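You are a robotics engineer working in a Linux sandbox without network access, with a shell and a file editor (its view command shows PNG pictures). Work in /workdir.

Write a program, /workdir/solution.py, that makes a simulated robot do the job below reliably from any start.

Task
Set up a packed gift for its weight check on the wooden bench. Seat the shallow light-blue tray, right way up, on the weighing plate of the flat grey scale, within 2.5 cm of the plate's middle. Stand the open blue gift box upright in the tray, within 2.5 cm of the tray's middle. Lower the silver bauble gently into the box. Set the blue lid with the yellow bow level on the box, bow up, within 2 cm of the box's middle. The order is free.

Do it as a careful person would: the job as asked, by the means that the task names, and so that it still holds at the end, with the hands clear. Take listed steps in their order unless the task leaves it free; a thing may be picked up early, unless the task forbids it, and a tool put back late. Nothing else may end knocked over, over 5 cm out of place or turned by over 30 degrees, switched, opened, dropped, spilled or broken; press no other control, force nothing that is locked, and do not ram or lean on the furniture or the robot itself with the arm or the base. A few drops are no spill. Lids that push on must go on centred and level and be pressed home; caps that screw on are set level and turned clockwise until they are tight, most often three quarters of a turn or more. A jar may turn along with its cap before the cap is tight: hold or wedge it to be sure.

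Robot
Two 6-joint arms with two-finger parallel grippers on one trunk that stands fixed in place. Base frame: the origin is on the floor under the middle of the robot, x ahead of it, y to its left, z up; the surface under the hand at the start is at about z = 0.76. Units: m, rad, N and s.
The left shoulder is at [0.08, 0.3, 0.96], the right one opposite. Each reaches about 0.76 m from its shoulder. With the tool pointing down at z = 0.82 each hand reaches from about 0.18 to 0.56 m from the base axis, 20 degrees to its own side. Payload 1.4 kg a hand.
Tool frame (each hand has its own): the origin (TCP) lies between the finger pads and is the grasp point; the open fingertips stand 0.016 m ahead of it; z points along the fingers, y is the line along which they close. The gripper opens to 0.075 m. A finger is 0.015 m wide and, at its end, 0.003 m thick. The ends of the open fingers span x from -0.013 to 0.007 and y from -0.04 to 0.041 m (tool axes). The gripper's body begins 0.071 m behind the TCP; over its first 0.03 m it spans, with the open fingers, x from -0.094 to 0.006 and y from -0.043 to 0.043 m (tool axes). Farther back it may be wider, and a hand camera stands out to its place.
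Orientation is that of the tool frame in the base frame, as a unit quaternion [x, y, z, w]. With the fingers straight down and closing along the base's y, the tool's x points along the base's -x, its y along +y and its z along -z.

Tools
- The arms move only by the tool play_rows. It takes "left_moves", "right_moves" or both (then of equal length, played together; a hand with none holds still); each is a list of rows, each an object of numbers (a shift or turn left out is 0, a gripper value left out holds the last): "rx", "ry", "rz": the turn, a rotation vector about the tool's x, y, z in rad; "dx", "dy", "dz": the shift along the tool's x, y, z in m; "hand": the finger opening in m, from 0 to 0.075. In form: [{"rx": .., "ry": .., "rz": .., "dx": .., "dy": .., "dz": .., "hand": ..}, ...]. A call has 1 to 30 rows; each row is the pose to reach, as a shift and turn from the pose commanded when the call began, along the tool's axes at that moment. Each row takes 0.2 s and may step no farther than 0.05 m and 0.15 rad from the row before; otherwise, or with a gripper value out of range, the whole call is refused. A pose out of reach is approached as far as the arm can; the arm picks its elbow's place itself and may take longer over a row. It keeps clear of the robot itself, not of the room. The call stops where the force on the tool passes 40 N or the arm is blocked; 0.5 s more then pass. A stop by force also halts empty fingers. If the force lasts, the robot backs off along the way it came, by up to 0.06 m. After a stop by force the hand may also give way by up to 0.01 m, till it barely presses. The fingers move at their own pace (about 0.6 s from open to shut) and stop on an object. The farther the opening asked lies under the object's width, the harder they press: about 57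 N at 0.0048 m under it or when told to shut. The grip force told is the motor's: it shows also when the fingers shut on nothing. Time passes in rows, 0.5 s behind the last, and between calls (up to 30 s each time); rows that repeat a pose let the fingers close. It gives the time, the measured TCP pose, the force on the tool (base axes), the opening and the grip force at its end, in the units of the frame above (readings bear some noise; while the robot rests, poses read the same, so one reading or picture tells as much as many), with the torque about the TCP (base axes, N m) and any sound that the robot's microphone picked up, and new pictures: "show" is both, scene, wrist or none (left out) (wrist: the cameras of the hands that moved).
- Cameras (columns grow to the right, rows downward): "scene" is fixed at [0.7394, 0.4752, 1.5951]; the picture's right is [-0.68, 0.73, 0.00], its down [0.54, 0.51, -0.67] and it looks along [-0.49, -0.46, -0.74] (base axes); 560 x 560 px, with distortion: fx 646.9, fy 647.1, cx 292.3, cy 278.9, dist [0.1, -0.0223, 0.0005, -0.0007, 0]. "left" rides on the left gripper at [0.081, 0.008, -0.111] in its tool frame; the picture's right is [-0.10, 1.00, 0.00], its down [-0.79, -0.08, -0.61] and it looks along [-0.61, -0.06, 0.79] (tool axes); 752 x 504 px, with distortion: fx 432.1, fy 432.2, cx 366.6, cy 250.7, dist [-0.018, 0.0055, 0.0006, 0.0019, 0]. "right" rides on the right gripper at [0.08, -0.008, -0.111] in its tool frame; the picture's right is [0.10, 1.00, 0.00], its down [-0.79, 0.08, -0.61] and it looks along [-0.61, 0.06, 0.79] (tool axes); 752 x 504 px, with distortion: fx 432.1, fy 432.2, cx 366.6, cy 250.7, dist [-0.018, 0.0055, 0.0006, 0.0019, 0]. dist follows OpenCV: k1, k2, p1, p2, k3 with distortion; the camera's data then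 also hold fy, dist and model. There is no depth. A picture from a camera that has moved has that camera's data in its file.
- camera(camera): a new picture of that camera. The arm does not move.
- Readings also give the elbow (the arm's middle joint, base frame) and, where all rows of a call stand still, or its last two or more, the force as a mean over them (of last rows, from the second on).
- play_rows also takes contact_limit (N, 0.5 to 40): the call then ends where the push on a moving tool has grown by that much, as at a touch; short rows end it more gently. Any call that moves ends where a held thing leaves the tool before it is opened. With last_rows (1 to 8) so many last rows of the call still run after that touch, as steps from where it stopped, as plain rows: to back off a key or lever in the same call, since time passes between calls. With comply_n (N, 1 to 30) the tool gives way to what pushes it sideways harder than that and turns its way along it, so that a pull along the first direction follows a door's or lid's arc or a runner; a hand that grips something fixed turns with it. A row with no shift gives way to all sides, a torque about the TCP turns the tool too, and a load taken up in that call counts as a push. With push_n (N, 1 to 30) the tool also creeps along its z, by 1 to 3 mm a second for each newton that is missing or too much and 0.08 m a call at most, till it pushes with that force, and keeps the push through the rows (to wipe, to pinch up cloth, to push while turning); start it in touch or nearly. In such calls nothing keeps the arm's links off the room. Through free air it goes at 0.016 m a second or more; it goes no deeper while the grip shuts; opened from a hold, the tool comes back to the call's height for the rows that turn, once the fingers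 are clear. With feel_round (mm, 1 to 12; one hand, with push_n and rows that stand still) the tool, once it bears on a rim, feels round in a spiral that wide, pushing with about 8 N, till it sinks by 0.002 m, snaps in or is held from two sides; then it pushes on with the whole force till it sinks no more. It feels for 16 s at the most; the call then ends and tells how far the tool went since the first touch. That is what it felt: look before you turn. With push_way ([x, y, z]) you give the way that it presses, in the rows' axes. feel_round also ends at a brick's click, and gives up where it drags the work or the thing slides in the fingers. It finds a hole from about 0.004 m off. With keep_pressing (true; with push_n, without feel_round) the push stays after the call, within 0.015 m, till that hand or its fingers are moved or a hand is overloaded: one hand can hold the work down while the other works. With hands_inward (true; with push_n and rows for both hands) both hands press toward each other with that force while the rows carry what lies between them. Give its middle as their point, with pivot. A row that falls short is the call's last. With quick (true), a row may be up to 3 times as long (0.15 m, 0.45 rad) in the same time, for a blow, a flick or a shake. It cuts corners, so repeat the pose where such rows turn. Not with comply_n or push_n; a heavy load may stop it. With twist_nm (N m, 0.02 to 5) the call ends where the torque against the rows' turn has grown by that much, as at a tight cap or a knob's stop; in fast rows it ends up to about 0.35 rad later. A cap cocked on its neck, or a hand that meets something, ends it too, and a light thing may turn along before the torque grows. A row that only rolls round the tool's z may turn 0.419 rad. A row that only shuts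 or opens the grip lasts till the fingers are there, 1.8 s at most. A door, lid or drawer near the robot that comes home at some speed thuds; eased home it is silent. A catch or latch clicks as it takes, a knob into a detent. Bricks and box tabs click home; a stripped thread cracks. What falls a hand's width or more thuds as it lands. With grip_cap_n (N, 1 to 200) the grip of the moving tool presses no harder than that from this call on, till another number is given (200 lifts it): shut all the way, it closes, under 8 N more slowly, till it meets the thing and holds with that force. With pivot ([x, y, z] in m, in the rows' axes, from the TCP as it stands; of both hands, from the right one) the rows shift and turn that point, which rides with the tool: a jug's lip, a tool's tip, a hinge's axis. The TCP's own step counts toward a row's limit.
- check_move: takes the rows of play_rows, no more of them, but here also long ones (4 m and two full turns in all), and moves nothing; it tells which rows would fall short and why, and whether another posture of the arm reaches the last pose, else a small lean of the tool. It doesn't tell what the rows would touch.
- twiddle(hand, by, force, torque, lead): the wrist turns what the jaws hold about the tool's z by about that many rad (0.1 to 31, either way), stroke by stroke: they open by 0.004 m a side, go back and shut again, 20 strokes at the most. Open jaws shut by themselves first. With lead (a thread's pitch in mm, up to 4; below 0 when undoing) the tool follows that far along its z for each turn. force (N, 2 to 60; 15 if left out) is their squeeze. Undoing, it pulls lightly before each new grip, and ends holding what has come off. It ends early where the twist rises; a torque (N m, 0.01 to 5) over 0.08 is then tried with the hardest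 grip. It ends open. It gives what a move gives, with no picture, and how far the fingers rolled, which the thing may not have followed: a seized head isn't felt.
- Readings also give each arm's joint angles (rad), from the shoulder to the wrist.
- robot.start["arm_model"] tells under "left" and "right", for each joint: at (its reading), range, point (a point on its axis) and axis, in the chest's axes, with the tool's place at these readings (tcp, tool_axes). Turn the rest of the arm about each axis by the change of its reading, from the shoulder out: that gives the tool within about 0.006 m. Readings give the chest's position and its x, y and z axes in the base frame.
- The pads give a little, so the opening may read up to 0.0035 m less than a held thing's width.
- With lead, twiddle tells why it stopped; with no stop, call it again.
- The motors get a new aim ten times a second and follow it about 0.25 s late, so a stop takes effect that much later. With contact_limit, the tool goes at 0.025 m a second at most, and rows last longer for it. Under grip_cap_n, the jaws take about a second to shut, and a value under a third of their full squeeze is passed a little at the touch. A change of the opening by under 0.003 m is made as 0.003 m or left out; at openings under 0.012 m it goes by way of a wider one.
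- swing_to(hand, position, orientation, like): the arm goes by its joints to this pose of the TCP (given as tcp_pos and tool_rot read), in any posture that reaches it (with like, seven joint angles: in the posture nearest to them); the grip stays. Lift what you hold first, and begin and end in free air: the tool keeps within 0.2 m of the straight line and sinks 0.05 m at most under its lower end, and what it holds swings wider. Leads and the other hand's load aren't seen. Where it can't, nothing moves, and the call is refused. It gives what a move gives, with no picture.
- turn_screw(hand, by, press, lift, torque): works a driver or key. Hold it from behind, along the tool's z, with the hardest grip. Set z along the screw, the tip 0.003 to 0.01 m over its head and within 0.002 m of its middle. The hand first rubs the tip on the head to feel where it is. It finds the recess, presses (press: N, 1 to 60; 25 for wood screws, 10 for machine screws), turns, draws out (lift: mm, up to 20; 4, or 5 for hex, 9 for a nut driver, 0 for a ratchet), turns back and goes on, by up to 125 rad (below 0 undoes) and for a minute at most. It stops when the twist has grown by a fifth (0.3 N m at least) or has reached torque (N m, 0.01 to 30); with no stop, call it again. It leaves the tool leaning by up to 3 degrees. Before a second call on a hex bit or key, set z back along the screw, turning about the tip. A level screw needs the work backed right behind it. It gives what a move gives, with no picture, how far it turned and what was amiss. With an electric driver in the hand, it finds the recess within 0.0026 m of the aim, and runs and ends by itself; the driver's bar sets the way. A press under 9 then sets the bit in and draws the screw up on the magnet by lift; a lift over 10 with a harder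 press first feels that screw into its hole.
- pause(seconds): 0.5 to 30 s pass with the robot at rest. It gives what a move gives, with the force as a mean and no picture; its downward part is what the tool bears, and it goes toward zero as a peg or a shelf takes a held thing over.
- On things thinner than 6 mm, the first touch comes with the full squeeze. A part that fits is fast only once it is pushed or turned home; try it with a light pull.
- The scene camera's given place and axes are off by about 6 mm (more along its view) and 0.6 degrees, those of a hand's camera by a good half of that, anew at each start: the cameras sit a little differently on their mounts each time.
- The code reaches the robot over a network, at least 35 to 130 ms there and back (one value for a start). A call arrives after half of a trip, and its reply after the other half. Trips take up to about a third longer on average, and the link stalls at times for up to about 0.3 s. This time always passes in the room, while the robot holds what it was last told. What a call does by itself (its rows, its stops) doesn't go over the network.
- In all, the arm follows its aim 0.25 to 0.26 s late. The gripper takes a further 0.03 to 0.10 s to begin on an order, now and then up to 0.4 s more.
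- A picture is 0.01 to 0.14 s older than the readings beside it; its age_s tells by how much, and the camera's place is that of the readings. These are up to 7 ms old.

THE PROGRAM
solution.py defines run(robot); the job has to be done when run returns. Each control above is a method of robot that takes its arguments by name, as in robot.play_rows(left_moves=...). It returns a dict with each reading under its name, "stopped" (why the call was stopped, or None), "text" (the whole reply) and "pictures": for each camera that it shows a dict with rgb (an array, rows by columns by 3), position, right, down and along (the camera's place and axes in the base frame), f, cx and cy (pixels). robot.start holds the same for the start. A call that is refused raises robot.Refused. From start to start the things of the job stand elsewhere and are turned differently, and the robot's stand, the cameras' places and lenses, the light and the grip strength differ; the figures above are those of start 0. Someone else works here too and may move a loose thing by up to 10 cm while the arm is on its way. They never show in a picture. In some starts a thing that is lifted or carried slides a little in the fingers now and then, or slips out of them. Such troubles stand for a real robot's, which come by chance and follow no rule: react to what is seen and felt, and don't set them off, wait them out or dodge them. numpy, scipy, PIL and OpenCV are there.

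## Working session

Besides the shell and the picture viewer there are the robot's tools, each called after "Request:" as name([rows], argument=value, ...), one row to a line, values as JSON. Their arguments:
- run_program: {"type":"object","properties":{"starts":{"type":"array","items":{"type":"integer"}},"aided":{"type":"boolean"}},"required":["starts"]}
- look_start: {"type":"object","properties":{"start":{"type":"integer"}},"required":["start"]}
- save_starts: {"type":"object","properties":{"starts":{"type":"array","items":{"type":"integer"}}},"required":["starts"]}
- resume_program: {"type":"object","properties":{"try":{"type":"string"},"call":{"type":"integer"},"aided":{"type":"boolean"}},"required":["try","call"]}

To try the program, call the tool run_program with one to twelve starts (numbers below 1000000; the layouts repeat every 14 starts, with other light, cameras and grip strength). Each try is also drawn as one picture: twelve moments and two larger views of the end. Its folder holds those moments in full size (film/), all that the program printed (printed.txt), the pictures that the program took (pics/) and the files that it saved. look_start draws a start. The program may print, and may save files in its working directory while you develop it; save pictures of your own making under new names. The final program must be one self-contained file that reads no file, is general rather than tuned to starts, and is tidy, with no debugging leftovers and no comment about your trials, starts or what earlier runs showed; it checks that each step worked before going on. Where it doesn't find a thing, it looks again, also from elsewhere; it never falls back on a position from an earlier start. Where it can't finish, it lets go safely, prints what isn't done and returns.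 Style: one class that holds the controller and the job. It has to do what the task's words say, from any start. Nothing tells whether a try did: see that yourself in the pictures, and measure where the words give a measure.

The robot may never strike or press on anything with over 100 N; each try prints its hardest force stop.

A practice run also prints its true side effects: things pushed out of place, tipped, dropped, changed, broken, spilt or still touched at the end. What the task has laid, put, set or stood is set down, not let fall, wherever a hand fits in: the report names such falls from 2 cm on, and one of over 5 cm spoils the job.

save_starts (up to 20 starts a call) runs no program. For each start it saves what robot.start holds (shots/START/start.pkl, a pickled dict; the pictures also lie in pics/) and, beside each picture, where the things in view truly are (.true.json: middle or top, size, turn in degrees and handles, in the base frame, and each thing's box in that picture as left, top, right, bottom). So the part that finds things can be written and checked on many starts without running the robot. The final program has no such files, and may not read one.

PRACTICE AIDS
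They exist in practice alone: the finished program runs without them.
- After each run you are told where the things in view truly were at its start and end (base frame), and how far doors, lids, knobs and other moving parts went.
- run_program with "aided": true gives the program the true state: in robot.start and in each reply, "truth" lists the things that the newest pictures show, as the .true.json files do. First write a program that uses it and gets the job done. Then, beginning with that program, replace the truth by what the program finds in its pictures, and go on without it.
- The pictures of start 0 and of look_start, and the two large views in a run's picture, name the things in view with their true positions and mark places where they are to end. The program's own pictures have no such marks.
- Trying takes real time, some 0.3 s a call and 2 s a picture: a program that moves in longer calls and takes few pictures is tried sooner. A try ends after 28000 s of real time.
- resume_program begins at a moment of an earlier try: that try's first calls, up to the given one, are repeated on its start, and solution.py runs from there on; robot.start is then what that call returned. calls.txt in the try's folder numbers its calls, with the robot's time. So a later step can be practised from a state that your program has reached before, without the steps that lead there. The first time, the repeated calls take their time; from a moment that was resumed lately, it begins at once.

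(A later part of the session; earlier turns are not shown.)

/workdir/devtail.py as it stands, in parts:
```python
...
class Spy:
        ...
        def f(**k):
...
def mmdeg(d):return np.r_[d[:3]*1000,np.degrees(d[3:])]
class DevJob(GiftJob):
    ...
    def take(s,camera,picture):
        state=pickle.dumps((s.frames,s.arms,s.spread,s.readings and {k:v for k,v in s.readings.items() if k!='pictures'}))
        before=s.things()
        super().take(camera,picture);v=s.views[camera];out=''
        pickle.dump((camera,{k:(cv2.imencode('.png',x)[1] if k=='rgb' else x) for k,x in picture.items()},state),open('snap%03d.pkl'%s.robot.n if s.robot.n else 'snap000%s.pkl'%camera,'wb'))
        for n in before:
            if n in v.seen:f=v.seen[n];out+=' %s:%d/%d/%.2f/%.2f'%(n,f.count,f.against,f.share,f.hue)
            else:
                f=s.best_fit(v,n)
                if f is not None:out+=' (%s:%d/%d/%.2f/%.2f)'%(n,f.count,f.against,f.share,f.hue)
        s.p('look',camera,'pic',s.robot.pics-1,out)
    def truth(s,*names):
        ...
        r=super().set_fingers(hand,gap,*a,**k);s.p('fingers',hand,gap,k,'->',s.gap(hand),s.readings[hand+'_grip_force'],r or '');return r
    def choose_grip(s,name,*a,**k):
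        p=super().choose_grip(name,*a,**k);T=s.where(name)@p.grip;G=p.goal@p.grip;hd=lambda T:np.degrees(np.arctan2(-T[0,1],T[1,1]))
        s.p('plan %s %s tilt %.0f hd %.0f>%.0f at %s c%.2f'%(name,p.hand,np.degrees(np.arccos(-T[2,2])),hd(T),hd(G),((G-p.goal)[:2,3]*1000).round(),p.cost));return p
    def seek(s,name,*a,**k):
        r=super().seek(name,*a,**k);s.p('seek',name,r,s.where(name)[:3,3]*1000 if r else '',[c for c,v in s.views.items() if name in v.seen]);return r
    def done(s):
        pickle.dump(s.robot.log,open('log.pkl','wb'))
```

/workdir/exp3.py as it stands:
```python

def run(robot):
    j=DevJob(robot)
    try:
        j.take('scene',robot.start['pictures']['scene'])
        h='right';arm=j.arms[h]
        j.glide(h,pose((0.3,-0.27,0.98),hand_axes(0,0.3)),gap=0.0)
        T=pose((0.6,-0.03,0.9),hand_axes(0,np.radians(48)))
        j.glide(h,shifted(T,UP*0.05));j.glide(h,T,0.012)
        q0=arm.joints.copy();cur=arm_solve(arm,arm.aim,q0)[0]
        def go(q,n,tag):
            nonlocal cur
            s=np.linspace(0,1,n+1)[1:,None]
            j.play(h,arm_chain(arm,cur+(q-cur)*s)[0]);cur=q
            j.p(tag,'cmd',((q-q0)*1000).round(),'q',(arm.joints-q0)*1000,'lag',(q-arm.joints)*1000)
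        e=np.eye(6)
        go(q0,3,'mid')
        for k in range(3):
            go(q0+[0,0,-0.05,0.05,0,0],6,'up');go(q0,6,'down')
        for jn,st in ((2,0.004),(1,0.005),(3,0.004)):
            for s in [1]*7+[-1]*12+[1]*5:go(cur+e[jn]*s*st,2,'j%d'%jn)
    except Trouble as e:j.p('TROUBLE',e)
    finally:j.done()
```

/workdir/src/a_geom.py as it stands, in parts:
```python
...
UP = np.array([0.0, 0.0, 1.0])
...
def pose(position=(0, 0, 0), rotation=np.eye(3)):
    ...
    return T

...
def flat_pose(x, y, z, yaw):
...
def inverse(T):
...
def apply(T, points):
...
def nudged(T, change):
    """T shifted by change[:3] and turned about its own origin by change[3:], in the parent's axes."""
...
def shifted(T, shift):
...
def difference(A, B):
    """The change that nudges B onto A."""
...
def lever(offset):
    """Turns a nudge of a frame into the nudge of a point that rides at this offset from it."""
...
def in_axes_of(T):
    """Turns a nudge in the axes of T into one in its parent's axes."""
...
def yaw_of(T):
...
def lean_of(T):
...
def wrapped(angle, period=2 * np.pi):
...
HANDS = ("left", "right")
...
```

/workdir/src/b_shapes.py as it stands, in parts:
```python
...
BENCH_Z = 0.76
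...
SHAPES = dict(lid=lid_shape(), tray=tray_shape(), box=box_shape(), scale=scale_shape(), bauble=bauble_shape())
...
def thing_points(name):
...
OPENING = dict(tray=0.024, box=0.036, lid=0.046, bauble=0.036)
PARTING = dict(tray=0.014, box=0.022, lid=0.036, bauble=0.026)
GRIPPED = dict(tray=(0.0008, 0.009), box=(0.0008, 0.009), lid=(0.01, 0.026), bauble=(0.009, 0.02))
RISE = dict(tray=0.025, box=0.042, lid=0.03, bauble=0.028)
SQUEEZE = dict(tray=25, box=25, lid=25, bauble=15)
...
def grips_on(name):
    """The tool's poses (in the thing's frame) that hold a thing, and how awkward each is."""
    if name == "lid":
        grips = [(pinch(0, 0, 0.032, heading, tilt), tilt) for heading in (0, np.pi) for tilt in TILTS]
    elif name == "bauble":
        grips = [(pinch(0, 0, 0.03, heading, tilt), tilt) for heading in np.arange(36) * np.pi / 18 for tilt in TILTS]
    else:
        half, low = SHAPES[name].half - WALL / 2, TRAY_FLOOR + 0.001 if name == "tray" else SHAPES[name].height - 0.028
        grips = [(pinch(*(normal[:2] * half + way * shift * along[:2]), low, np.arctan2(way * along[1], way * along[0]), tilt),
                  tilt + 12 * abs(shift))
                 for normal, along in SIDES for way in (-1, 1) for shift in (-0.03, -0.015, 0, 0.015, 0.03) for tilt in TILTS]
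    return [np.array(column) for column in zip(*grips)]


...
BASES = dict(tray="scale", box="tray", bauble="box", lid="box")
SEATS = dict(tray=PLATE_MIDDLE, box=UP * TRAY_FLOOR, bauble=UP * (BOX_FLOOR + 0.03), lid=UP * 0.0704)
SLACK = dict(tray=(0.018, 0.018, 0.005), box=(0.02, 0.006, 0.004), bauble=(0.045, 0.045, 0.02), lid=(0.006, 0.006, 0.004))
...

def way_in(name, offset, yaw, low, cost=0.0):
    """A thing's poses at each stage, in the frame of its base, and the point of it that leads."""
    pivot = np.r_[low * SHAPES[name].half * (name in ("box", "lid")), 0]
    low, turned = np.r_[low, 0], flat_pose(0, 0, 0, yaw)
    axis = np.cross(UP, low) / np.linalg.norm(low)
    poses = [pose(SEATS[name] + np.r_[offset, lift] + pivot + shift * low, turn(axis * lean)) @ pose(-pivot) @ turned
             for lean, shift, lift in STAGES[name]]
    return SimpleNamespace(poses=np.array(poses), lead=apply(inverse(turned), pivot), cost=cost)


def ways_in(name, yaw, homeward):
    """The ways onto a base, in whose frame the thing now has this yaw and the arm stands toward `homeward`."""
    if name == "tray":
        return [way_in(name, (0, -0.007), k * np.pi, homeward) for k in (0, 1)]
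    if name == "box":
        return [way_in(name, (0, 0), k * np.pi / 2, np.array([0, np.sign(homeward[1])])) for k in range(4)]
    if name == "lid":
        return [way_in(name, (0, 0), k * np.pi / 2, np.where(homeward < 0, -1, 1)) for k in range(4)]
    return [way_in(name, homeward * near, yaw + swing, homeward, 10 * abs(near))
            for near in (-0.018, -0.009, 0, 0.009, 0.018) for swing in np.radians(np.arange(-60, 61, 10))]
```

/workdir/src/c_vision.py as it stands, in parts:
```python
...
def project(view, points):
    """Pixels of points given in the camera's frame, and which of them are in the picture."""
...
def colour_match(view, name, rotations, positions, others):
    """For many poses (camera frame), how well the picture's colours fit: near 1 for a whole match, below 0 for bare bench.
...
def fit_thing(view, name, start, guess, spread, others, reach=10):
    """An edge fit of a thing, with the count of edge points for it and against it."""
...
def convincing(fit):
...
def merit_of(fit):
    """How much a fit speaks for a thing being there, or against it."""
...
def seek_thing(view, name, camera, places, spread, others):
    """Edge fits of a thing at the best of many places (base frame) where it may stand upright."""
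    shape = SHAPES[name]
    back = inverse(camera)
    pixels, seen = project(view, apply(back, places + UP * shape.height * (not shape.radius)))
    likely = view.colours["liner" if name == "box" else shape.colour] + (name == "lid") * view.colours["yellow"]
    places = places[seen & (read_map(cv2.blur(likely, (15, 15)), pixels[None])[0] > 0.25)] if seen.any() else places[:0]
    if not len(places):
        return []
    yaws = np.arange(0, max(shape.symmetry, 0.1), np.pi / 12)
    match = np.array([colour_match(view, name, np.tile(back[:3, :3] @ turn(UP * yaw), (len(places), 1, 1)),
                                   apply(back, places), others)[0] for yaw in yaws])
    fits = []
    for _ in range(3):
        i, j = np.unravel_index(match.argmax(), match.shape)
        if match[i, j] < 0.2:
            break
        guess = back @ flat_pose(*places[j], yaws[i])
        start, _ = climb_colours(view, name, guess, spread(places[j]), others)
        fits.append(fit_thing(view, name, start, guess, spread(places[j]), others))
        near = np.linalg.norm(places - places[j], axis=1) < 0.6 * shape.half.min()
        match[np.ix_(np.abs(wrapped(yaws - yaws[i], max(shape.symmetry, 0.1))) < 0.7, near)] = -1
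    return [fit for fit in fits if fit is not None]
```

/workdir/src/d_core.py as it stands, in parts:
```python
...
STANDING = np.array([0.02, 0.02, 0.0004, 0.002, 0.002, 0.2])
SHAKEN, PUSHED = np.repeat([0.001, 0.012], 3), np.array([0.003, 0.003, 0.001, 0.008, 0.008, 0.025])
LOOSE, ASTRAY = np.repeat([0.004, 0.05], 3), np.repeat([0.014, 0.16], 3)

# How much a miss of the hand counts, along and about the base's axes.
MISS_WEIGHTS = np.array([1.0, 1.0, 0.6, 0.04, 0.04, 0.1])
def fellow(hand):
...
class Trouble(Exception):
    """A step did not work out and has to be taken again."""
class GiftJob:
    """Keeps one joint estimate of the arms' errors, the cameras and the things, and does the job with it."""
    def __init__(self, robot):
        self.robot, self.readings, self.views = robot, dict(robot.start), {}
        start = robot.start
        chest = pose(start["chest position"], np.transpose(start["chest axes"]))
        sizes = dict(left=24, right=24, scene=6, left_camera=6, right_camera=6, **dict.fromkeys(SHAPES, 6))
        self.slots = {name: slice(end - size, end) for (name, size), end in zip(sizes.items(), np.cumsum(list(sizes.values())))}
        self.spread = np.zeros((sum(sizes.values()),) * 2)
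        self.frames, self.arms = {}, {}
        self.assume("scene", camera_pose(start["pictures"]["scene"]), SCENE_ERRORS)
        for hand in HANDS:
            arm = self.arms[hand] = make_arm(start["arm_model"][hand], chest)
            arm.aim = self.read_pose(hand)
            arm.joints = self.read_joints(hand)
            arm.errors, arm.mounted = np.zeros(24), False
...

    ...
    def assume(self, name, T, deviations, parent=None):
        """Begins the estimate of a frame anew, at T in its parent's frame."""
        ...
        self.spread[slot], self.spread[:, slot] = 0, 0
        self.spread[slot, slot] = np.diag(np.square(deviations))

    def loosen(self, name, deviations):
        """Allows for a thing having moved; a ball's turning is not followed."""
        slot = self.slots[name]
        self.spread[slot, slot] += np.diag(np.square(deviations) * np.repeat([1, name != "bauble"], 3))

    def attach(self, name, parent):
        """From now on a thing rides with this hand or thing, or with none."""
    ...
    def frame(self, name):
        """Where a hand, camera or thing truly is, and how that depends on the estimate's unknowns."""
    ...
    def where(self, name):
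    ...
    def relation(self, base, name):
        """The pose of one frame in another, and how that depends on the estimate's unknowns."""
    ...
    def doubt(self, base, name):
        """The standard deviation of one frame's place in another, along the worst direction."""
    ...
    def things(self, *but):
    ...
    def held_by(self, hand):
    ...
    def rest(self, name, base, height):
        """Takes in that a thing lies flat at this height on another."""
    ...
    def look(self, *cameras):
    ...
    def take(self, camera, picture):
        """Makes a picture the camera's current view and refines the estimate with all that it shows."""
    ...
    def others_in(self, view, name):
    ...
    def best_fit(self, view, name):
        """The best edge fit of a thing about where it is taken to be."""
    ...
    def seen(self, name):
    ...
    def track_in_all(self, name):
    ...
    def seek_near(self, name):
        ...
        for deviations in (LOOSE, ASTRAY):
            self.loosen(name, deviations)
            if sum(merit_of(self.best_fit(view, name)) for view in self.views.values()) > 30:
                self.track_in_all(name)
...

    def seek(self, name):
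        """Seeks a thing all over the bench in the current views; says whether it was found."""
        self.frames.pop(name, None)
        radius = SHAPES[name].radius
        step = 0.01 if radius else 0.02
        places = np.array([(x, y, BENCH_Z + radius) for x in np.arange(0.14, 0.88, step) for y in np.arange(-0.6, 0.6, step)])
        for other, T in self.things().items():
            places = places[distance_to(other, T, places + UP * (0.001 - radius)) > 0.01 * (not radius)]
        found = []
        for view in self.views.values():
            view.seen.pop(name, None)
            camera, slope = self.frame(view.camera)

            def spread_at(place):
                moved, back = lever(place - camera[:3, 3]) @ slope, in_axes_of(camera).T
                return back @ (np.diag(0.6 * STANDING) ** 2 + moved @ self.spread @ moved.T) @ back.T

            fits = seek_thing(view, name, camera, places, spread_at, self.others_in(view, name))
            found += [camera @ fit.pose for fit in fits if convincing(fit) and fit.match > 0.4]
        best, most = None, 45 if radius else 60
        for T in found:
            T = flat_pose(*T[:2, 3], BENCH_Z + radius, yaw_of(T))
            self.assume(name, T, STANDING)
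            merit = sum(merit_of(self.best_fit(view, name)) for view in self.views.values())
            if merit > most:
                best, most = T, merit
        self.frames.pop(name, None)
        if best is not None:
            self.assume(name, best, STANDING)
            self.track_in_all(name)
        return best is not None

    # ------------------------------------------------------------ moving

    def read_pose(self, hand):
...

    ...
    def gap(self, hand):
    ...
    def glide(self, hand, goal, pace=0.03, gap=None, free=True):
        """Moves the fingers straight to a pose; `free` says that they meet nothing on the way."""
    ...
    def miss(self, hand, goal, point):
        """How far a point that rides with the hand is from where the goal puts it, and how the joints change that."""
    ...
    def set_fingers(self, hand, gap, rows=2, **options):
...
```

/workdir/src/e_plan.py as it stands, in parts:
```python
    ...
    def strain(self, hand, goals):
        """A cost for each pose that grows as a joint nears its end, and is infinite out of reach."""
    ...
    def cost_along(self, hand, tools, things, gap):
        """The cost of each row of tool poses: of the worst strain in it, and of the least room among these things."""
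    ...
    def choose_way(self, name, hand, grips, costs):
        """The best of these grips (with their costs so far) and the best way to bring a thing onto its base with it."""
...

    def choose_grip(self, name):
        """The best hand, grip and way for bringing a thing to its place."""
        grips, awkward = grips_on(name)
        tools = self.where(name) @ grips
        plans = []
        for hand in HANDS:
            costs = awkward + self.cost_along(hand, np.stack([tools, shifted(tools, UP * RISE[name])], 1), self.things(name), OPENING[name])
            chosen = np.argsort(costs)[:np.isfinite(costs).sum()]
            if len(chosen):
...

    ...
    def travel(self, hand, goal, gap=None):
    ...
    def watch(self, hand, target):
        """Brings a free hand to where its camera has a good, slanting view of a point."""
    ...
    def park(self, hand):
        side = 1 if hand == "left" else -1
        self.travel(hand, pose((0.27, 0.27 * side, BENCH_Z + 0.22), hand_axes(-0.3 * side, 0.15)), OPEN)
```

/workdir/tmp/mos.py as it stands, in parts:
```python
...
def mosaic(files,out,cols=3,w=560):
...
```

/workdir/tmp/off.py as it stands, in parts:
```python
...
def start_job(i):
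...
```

```bash
cd /workdir; cat > src/f_job.py <<'E'

    def withdraw(self, hand, rise):
        """Lifts a hand; where it cannot reach straight up, it leans back as it rises."""
        T = self.where(hand)
        outward = (T[:3, 3] - self.arms[hand].points[0]) * [1, 1, 0]
        outward /= np.linalg.norm(outward)
        goals = nudged(T, np.array([np.r_[UP * rise - outward * back, np.cross(outward, UP) * lean]
                                    for back, lean in ((0, 0), (0, 0.08), (0, 0.16), (0.01, 0.16), (0.03, 0.16))]))
        self.glide(hand, goals[np.argmin(np.minimum(self.strain(hand, goals), 9) + 0.5 * np.arange(len(goals)))], 0.015)

    # ------------------------------------------------------------ finding

    def find(self, name):
        """Seeks a thing near where it was and all over the bench, first in the current views and then from elsewhere."""
        def found():
            return self.seen(name) or name in self.frames and self.seek_near(name) or self.seek(name)

        if found():
            return
        targets = [self.where(name)[:3, 3]] if name in self.frames else []
        for target in targets + [np.array([x, y, BENCH_Z]) for x, y in LOOKOUTS]:
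            hand = HANDS[int(target[1] < 0)]
            self.park(fellow(hand))
            try:
                self.watch(hand, target)
            except Trouble:
                continue
            self.look("scene", hand)
            if found():
                return
        raise Trouble(f"the {name} is nowhere to be seen")

    def confirm(self, names, *cameras):
        self.look(*cameras)
        for name in names:
            if not self.seen(name) and not self.seek_near(name):
                raise Trouble(f"the {name} is not where it was")

    def is_placed(self, name):
        T = self.relation(BASES[name], name)[0]
        return (np.abs(T[:3, 3] - SEATS[name]) < SLACK[name]).all() and (name == "bauble" or lean_of(T) < 0.04)

    def is_gone(self, name):
        """Whether the current views show something else where a thing should be."""
        match = 0
        for view in self.views.values():
            T = self.relation(view.camera, name)[0]
            match += colour_match(view, name, T[None, :3, :3], T[None, :3, 3], self.others_in(view, name))[0][0]
        return match < -0.1

    def survey(self):
        """Clears the hands away, looks at everything and notes which things are in their places."""
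        for hand in HANDS:
            self.park(hand)
        self.look("scene", *HANDS)
        built_on = {BASES[name] for name in self.placed} | self.placed
        for name in [name for name in SEARCH_ORDER if not self.seen(name) and (name not in built_on or self.is_gone(name))]:
            self.find(name)
        self.placed = {name for name in BASES if self.is_placed(name)}

    # ------------------------------------------------------------ handling

    def holds(self, hand, name):
        return GRIPPED[name][0] < self.gap(hand) < GRIPPED[name][1]

    def pick(self, name, hand, grip):
        def above(rise, back=0.0):
            return shifted(self.where(name) @ grip @ pose((0, 0, -back)), UP * rise)

        self.travel(hand, above(RISE[name], BACK), OPENING[name])
        self.confirm([name], hand)
        for rise, tolerance in ((RISE[name], 0.002), (0.0, 0.0013)):
            for _ in range(3):
                if not np.isfinite(self.strain(hand, above(rise)[None])[0]) or self.doubt(hand, name) > 0.004:
                    raise Trouble(f"the {hand} hand cannot get at the {name}")
                self.settle(hand, above(rise), tolerance)
                self.confirm([name], "scene", hand)
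                if np.linalg.norm(self.miss(hand, above(rise), np.zeros(3))[0]) < 2 * tolerance:
                    break
            else:
                raise Trouble(f"the {hand} hand does not come to the {name}")
        self.taken_from = self.where(hand), self.where(name)
        self.set_fingers(hand, 0.0, 6, grip_cap_n=SQUEEZE[name])
        self.loosen(name, LOOSE)
        if not self.holds(hand, name):
            raise Trouble(f"the {hand} hand did not get hold of the {name}")
        self.attach(name, hand)
        self.glide(hand, shifted(self.where(hand), UP * 0.02), 0.012)
        self.loosen(name, LOOSE)
        self.confirm([name], "scene", hand)

    def tool_for(self, name, place):
        """The hand's pose that has a held thing at this place in the frame of its base."""
        return self.where(BASES[name]) @ place @ inverse(self.frames[name].pose)

    def steer(self, name, hand, way, stage, cameras, tolerance):
        """Brings a held thing to a stage of its way, by what the cameras show of it and its base."""
        def aim():
            return self.tool_for(name, way.poses[stage]), apply(self.frames[name].pose, way.lead)

        for _ in range(4):
            goal, lead = aim()
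            self.settle(hand, goal, tolerance, lead)
            self.loosen(name, SHAKEN)
            self.confirm([name, BASES[name]], *cameras)
            if np.linalg.norm(self.miss(hand, *aim())[0]) < 1.7 * tolerance:
                return
        raise Trouble(f"the {name} does not come over its place")

    def touch_down(self, hand, goal):
        """Lowers a held thing till it bears; at the goal it would just touch."""
        for depth in (0.002, 0.004, 0.006):
            self.glide(hand, shifted(goal, -UP * depth), 0.005, free=False)
            if self.where(hand)[2, 3] < goal[2, 3] + 0.001:
                break

    def fit_in(self, name, hand, way, cameras):
        """Slides a leaning thing till its low side bears and brings it level; says whether it went in."""
        base = self.where(BASES[name])
        for place in way.poses[2:4]:
            self.glide(hand, base @ place @ inverse(self.frames[name].pose), 0.004, free=False)
        self.loosen(name, LOOSE / 2)
        for under in list(BASES)[:list(BASES).index(name)]:
            self.loosen(under, PUSHED)
        self.confirm([name, BASES[name]], *cameras)
        T = self.relation(BASES[name], name)[0]
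        return (np.abs(T[:2, 3] - SEATS[name][:2]) < SLACK[name][:2]).all() and lean_of(T) < 0.04

    def release(self, name, hand):
        self.set_fingers(hand, PARTING[name], 3)
        self.attach(name, None)
        self.loosen(name, LOOSE)

    def bring(self, name):
        plan = self.choose_grip(name)
        hand, close_fit = plan.hand, name in ("box", "lid")
        self.pick(name, hand, plan.grip)
        plan = self.choose_way(name, hand, inverse(self.frames[name].pose)[None], 0.0)
        if not np.isfinite(plan.cost):
            raise Trouble(f"the {name} hangs so that it cannot be brought to its place")
        way, cameras = plan.way, ("scene", fellow(hand) if close_fit else hand)
        self.travel(hand, self.tool_for(name, way.poses[0]))
        if close_fit:
            self.watch(fellow(hand), apply(self.where(BASES[name]), SEATS[name]))
        self.loosen(name, LOOSE / 2)
        self.confirm([name, BASES[name]], *cameras)
        for _ in range(3):
            self.steer(name, hand, way, 0, cameras, 0.002)
            self.steer(name, hand, way, 1, cameras, 0.0014 if close_fit else 0.002)
            if not close_fit or self.fit_in(name, hand, way, cameras):
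                break
        else:
            raise Trouble(f"the {name} does not go in")
        self.touch_down(hand, self.tool_for(name, way.poses[-1]))
        hover = self.tool_for(name, way.poses[0])
        self.release(name, hand)
        if name == "bauble":
            self.glide(hand, hover, 0.015)
        else:
            self.withdraw(hand, RISE[name])
        self.confirm([name], *{*cameras, hand})
        if not self.is_placed(name):
            raise Trouble(f"the {name} is not seated")
        self.rest(name, BASES[name], SEATS[name][2])
        self.placed.add(name)

    def let_go(self, hand):
        """Puts back what a hand holds, and lifts the hand clear."""
        name = self.held_by(hand)
        if name and self.holds(hand, name):
            tool, thing = self.taken_from
            lowest = apply(tool @ self.frames[name].pose, thing_points(name))[:, 2].min()
            goal = shifted(tool, UP * (apply(thing, thing_points(name))[:, 2].min() - lowest))
            self.park(fellow(hand))
            self.travel(hand, shifted(goal, UP * 0.015))
            self.touch_down(hand, goal)
        if name:
            self.release(name, hand)
        elif self.gap(hand) < min(OPENING.values()) - 0.002:
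            self.set_fingers(hand, self.gap(hand) + 0.014, 3)
        if self.where(hand)[2, 3] < PARK_HEIGHT - 0.03:
            self.withdraw(hand, 0.04)

    # ------------------------------------------------------------ the job

    def say(self, text):
        print(text)

    def run(self):
        for camera, picture in self.robot.start["pictures"].items():
            self.take(camera, picture)
        for name in SEARCH_ORDER:
            self.seek(name)
        for _ in range(12):
            try:
                self.survey()
                waiting = [name for name in BASES if name not in self.placed]
                if not waiting:
                    break
                self.bring(waiting[0])
            except Trouble as trouble:
                self.say(f"Trying again: {trouble}.")
                for hand in HANDS:
                    self.let_go(hand)
        waiting = [name for name in BASES if name not in self.placed]
        self.say(f"Not in place: {', '.join(waiting)}." if waiting else "The gift is packed and stands on the scale.")


def run(robot):
    GiftJob(robot).run()
E
python3 - <<'E'
p='/workdir/src/d_core.py';s=open(p).read()
s=s.replace('''# How much a miss''','''SEARCH_ORDER = ("scale", "box", "tray", "lid", "bauble")
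LOOKOUTS = ((0.62, 0.16), (0.55, -0.2), (0.4, 0.3), (0.36, -0.02), (0.62, -0.02), (0.35, -0.3))
PARK_HEIGHT, BACK = BENCH_Z + 0.22, 0.04

# How much a miss''')
s=s.replace("self.frames, self.arms = {}, {}","self.frames, self.arms, self.placed, self.taken_from = {}, {}, set(), None")
a=s.index("    def seek(self, name):");b=s.index("    # ------------------------------------------------------------ moving")
s=s[:a]+'''    def seek(self, name):
        """Seeks a thing in the current views wherever it may stand upright; says whether it was found."""
        former, spread, others = self.frames.get(name), self.spread.copy(), self.things(name)
        radius = SHAPES[name].radius
        step = 0.01 if radius else 0.02
        places = np.array([(x, y, BENCH_Z) for x in np.arange(0.14, 0.88, step) for y in np.arange(-0.6, 0.6, step)])
        places = np.array([place for place in places + UP * (floor_at(name, others, places) + radius - BENCH_Z)[:, None] if np.isfinite(place[2])])
        found = []
        for view in self.views.values():
            view.seen.pop(name, None)
            camera, slope = self.frame(view.camera)

            def spread_at(place):
                moved, back = lever(place - camera[:3, 3]) @ slope, in_axes_of(camera).T
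                return back @ (np.diag(0.6 * STANDING) ** 2 + moved @ self.spread @ moved.T) @ back.T

            fits = seek_thing(view, name, camera, places, spread_at, self.others_in(view, name))
            found += [flat_pose(*(camera @ fit.pose)[:2, 3], fit.level, yaw_of(camera @ fit.pose))
                      for fit in fits if convincing(fit) and fit.match > 0.4]
        merits = []
        for T in found:
            self.assume(name, T, STANDING)
            merits.append(sum(merit_of(self.best_fit(view, name)) for view in self.views.values()))
        if max(merits, default=0) > (45 if radius else 60):
            self.assume(name, found[np.argmax(merits)], STANDING)
            self.track_in_all(name)
            return True
        self.spread = spread
        self.frames.pop(name, None)
        if former:
            self.frames[name] = former
        return False

'''+s[b:]
s=s.replace('''        places = np.array([place for place in places + UP * (floor_at(name, others, places) + radius - BENCH_Z)[:, None] if np.isfinite(place[2])])
''','''        places[:, 2] = floor_at(name, others, places) + radius
''')
s=s.replace('''        self.spread[slot, slot] = np.diag(np.square(deviations))
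''','''        self.loosen(name, deviations)
''')
s=s.replace("np.repeat([1, name != \"bauble\"], 3))","np.repeat([1, 1e-6 if name == \"bauble\" else 1], 3))")
open(p,'w').write(s)

p='/workdir/src/c_vision.py';s=open(p).read()
s=s.replace('''        fits.append(fit_thing(view, name, start, guess, spread(places[j]), others))
''','''        fit = fit_thing(view, name, start, guess, spread(places[j]), others)
        if convincing(fit) and fit.match > 0.4:
            found.append(flat_pose(*(camera @ fit.pose)[:2, 3], places[j, 2], yaw_of(camera @ fit.pose)))
''').replace("    fits = []\n","    found = []\n").replace("    return [fit for fit in fits if fit is not None]","    return found")
s=s.replace('''"""Edge fits of a thing at the best of many places (base frame) where it may stand upright."""''','''"""The upright poses, at the best of many places (base frame), that the picture bears out for a thing."""''')
open(p,'w').write(s)
p='/workdir/src/d_core.py';s=open(p).read()
a=s.index("            fits = seek_thing(");b=s.index("        merits = []")
s=s[:a]+"            found += seek_thing(view, name, camera, places, spread_at, self.others_in(view, name))\n"+s[b:]
open(p,'w').write(s)

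p='/workdir/src/b_shapes.py';s=open(p).read()
s=s.replace('''def way_in(''','''def floor_at(name, things, places):
    """The height at which a thing would stand at each of these places."""
    floor = np.full(len(places), BENCH_Z)
    while name in BASES:
        base = BASES[name]
        if base in things:
            over = (np.abs(apply(inverse(things[base]), places)[:, :2]) < SHAPES[base].half).all(1)
            floor[over] = np.maximum(floor[over], things[base][2, 3] + SEATS[name][2] - SHAPES[name].radius)
        name = base
    return floor


def way_in(''')
s=s.replace('''    if name == "tray":
        return [way_in(name, (0, -0.007), k * np.pi, homeward) for k in (0, 1)]
    if name == "box":
        return [way_in(name, (0, 0), k * np.pi / 2, np.array([0, np.sign(homeward[1])])) for k in range(4)]
    if name == "lid":
        return [way_in(name, (0, 0), k * np.pi / 2, np.where(homeward < 0, -1, 1)) for k in range(4)]
    return [way_in(name, homeward * near, yaw + swing, homeward, 10 * abs(near))
            for near in (-0.018, -0.009, 0, 0.009, 0.018) for swing in np.radians(np.arange(-60, 61, 10))]
''','''    if name == "bauble":
        return [way_in(name, homeward * near, yaw + swing, homeward, 10 * abs(near) + 0.1 * abs(swing))
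                for near in (-0.016, -0.008, 0, 0.008) for swing in np.radians(np.arange(-50, 51, 10))]
    low = np.where(homeward < 0, -1, 1) * [name == "lid", 1]
    return [way_in(name, (0, -0.007 * (name == "tray")), goal, low, 0.12 * abs(wrapped(goal - yaw)))
            for goal in np.arange(0, 4, 2 if name == "tray" else 1) * np.pi / 2]
''')
open(p,'w').write(s)

p='/workdir/src/e_plan.py';s=open(p).read()
s=s.replace('''            costs = awkward + self.cost_along(hand, np.stack([tools, shifted(tools, UP * RISE[name])], 1), self.things(name), OPENING[name])
''','''            costs = awkward + self.cost_along(hand, tools, self.things(name), OPENING[name])
''').replace('''        tools = self.where(name) @ grips
''','''        tools = self.where(name) @ grips
        raised = shifted(tools, UP * RISE[name])
        tools = np.stack([tools, raised, raised @ pose((0, 0, -BACK))], 1)
''').replace("BENCH_Z + 0.22)","PARK_HEIGHT)")
s=s.rstrip('\n')+'\n'
open(p,'w').write(s)

p='/workdir/devtail.py';s=open(p).read()
a=s.index("    def choose_grip(");b=s.index("    def seek(")
s=s[:a]+'''    def choose_grip(s,name,*a,**k):
        p=super().choose_grip(name,*a,**k);T=s.where(name)@p.grip;P=s.where(BASES[name])@p.way.poses[-1];G=P@p.grip;hd=lambda T:np.degrees(np.arctan2(-T[0,1],T[1,1]))
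        s.p('PLAN %s %s tilt %.0f hd %.0f>%.0f at %s c%.2f'%(name,p.hand,np.degrees(np.arccos(-T[2,2])),hd(T),hd(G),((G-P)[:2,3]*1000).round(),p.cost));s.grip=p.grip;return p
    def settle(s,hand,goal,tol,*a,**k):
        n=s.robot.n;r=super().settle(hand,goal,tol,*a,**k);s.p('settle %d calls miss %.1f'%(s.robot.n-n,r*1000));return r
    def confirm(s,names,*c):
        try:super().confirm(names,*c)
        finally:
            n=names[0];s.truth(*names)
            if s.frames[n].parent:s.p('   in hand',mmdeg(difference(inverse(s.frames[n].pose),s.grip)))
            if len(names)>1 or s.is_placed(n):
                T=s.relation(BASES[n],n)[0];s.p('   rel',n,(T[:3,3]-SEATS[n])*1000,'yaw %.1f lean %.1f doubt %.1f'%(np.degrees(wrapped(yaw_of(T),np.pi/2)),np.degrees(lean_of(T)),1000*s.doubt(BASES[n],n)))
    def fit_in(s,*a):
        r=super().fit_in(*a);s.p('FIT_IN',a[0],r);return r
    def seek_near(s,name):
        r=super().seek_near(name);s.p('seek_near',name,r);return r
    def survey(s):
        s.p('SURVEY');super().survey();s.truth(*SHAPES);s.p('placed',s.placed)
'''+s[b:]
s=s.replace("out+=' %s:%d/%d/%.2f/%.2f'%(n,f.count,f.against,f.share,f.hue)\n            else","out+=' %s:%d/%d/%.2f/%.2f/s%.0f'%(n,f.count,f.against,f.share,f.hue,f.surprise)\n            else")
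s+='''def run(robot):
    j=DevJob(robot)
    try:j.run()
    except Exception:
        import traceback;j.p('CRASH',traceback.format_exc());print('CRASH')
    finally:j.done()
'''
open(p,'w').write(s)
E
: > empty.py; ./build.sh empty.py; python3 tmp/t11.py 0 14; python3 tmp/t13.py 0 8 11 4 10
```

```text
0 2.6 [1, 1]  lid MISSING| tray [-11.   0.] 1 sl| box [-5. -0.] -0 sr| scale [-7.  1.] 0 slr| bauble [-6.  1.] -0 s|
1 3.1 [1, 1]  lid MISSING| tray [ 1. 24.] 1 l| box [11. 22.] -1 sr| scale [ 8. 27.] 1 sl| bauble [-7.  2.] -0 s|
2 2.8 [1, 1]  lid [-0.  7.] -1 s| tray [-3. -1.] -1 l| box [-4.  1.] 4 sr| scale [ 3. 12.] -4 sr| bauble [1. 6.] -0 s|
3 3.6 [1, 1]  lid [ 4. -5.] -1 sr| tray [ 5. -5.] -0 sl| box [ 4. -6.] -1 sr| scale [ 4. -7.] -0 sr| bauble [ 6. -7.] 0 s|
4 3.0 [1, 1]  lid [ 3. -4.] 0 sl| tray [ 3. -4.] 0 sl| box [ 2. -5.] -0 sr| scale [ 3. -5.] 0 sr| bauble [ 4. -5.] -0 s|
5 3.0 [1, 1]  lid [14.  0.] -1 sl| tray [13. -0.] -1 sl| box [8. 0.] -0 sr| scale [13. -1.] -1 slr| bauble [11. -2.] -0 s|
6 3.4 [1, 0]  lid [ 1. -0.] 1 sr| tray [ 0. -1.] 0 sl| box [ 2. -0.] 0 sr| scale [1. 1.] 0 sl| bauble [ 293. -470.] -0 s|
7 2.9 [1, 1]  lid [3. 2.] -1 sl| tray [3. 3.] -0 sl| box [ 1. -1.] -0 sr| scale [3. 1.] -0 slr| bauble [4. 0.] 0 s|
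8 3.4 [1, 1]  lid [10. 17.] 0 s| tray [11. 18.] -0 sl| box [  7. -36.] 1 r| scale [10. 15.] -0 slr| bauble [11. 15.] 0 s|
9 2.1 [1, 1]  lid [-6. -4.] 2 sr| tray [-11.  -5.] 0 sl| box [-3. -3.] 1 sr| scale MISSING| bauble MISSING|
10 3.6 [1, 1]  lid [19. -7.] -5 sr| tray [ 3. -5.] 0 sl| box [16. -2.] -7 sr| scale [-11.  -7.] 2 sr| bauble [ 4. -3.] -0 s|
11 3.4 [1, 1]  lid [19. -5.] 1 sr| tray [15. -7.] 1 sl| box [17. -2.] 1 sr| scale [18. -4.] 0 slr| bauble [12. -5.] -0 s|
12 3.4 [1, 1]  lid [-2.  9.] -0 sr| tray [-4. 10.] 0 sl| box [-0. 11.] 0 sr| scale [-3. 12.] -0 slr| bauble [-3. 10.] 0 s|
13 4.3 [1, 1]  lid [ 6. -4.] 1 sl| tray [ 1. -4.] 1 sl| box [6. 0.] 1 sr| scale [ 6. -1.] 1 sl| bauble [-3.  2.] -0 s|
0 9.6 tray l t9 hd -90>-90 at [-68   6] el 0.84 c0.45|box l t29 hd -80>-90 at [-64  10] el 1.01 c0.54|bauble l t29 hd -23>-23 at [0 0] el 1.09 c0.52|lid l t33 hd -81>-0 at [-10   0] el 1.00 c0.82|
8 9.7 tray l t17 hd -0>-0 at [-8 84] el 0.96 c0.34|box r t29 hd -12>-0 at [-10 -64] el 0.98 c0.56|bauble l t29 hd -15>-15 at [0 0] el 1.05 c0.51|lid l t37 hd -93>-0 at [-11   0] el 1.15 c0.85|
11 8.1 tray r t13 hd 90>90 at [-68  -7] el 0.89 c0.32|box r t33 hd 19>-0 at [-10 -64] el 1.00 c0.63|bauble l t33 hd -12>-12 at [0 0] el 0.94 c0.64|lid r t33 hd -34>-0 at [-10   0] el 0.94 c0.85|
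4 2.8 tray l t41 hd -0>-0 at [-12  83] el 0.81 c0.93|box r t45 hd 19>-0 at [-12 -64] el 1.01 c0.84|bauble l t49 hd -15>-15 at [ 7 -4] el 0.64 c2.84|lid r t53 hd -3>-0 at [-13   0] el 0.91 c1.07|
10 3.0 tray l t41 hd -0>-0 at [-12  83] el 0.80 c0.88|box r t45 hd -16>-0 at [-12 -64] el 1.01 c0.83|bauble l t49 hd -16>-16 at [ 7 -4] el 0.65 c2.81|lid r t53 hd 67>-0 at [-13   0] el 0.91 c1.21|
```

```bash
cd /workdir; cat > tmp/t19.py <<'E'
__name__='x';exec(open('/workdir/tmp/snap.py').read())
ims=[]
for i in map(int,sys.argv[1:]):
    j=start_job(i)
    for c in ('scene','left','right'):
        v=j.views[c];im=cv2.resize(v.rgb[:,:,::-1],None,fx=1.5,fy=1.5);txt=''
        for n,f in v.seen.items():
            txt+=' %s:%d/%d/%.2f/%.2f/%.2f/s%.0f'%(n,f.count,f.against,f.share,f.match,f.hue,f.surprise)
            for t,h,g in zip(project(v,apply(f.pose,f.edges.places))[0],f.edges.hit,f.good):
                cv2.circle(im,tuple(((t+0.5)*1.5*16-8).astype(int)),32,(0,255,0) if g else (0,0,255) if h else (255,0,255),-1,cv2.LINE_AA,4)
        print(i,c,txt);ims.append(cv2.resize(im,(1128,756)) if c=='scene' else im)
mosaic(ims,'/workdir/tmp/a.png',3,620)
E
python3 tmp/t19.py 1 2 10 8
```

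```text
1 scene  scale:85/1/0.92/0.92/0.89/s19 box:51/0/0.71/0.81/0.85/s30 bauble:43/0/0.96/0.94/0.97/s37
1 left  scale:53/0/0.96/0.39/0.91/s7 tray:176/0/1.00/0.73/0.73/s1
1 right  box:100/4/0.69/0.65/0.95/s3
2 scene  scale:96/0/1.00/0.92/0.89/s1 box:90/0/0.93/0.93/0.99/s1 lid:71/3/0.95/0.80/0.81/s0 bauble:44/0/0.98/0.98/0.97/s6
2 left  tray:151/0/1.00/0.50/0.50/s0
2 right  scale:41/0/0.62/0.49/0.93/s30 box:70/0/0.85/0.65/0.94/s51
10 scene  scale:85/0/0.98/0.95/0.93/s38 box:92/2/0.93/0.83/0.80/s8 tray:59/0/0.94/0.81/0.78/s5 lid:59/0/0.94/0.85/0.87/s1 bauble:38/0/0.95/0.96/0.97/s8
10 left  tray:181/0/0.98/0.57/0.52/s3
10 right  scale:26/2/0.57/0.19/0.56/s59 box:116/2/0.79/0.48/0.95/s147 lid:43/0/0.78/0.13/0.76/s79
8 scene  scale:92/0/1.00/0.92/0.92/s4 tray:40/0/0.87/0.66/0.60/s0 lid:60/0/0.88/0.85/0.89/s0 bauble:28/1/0.74/0.94/0.96/s5
8 left  scale:50/0/1.00/0.41/0.97/s1 tray:94/0/1.00/0.28/0.76/s0
8 right  scale:32/2/0.91/0.19/0.93/s24 box:144/1/0.68/0.65/0.92/s74
```

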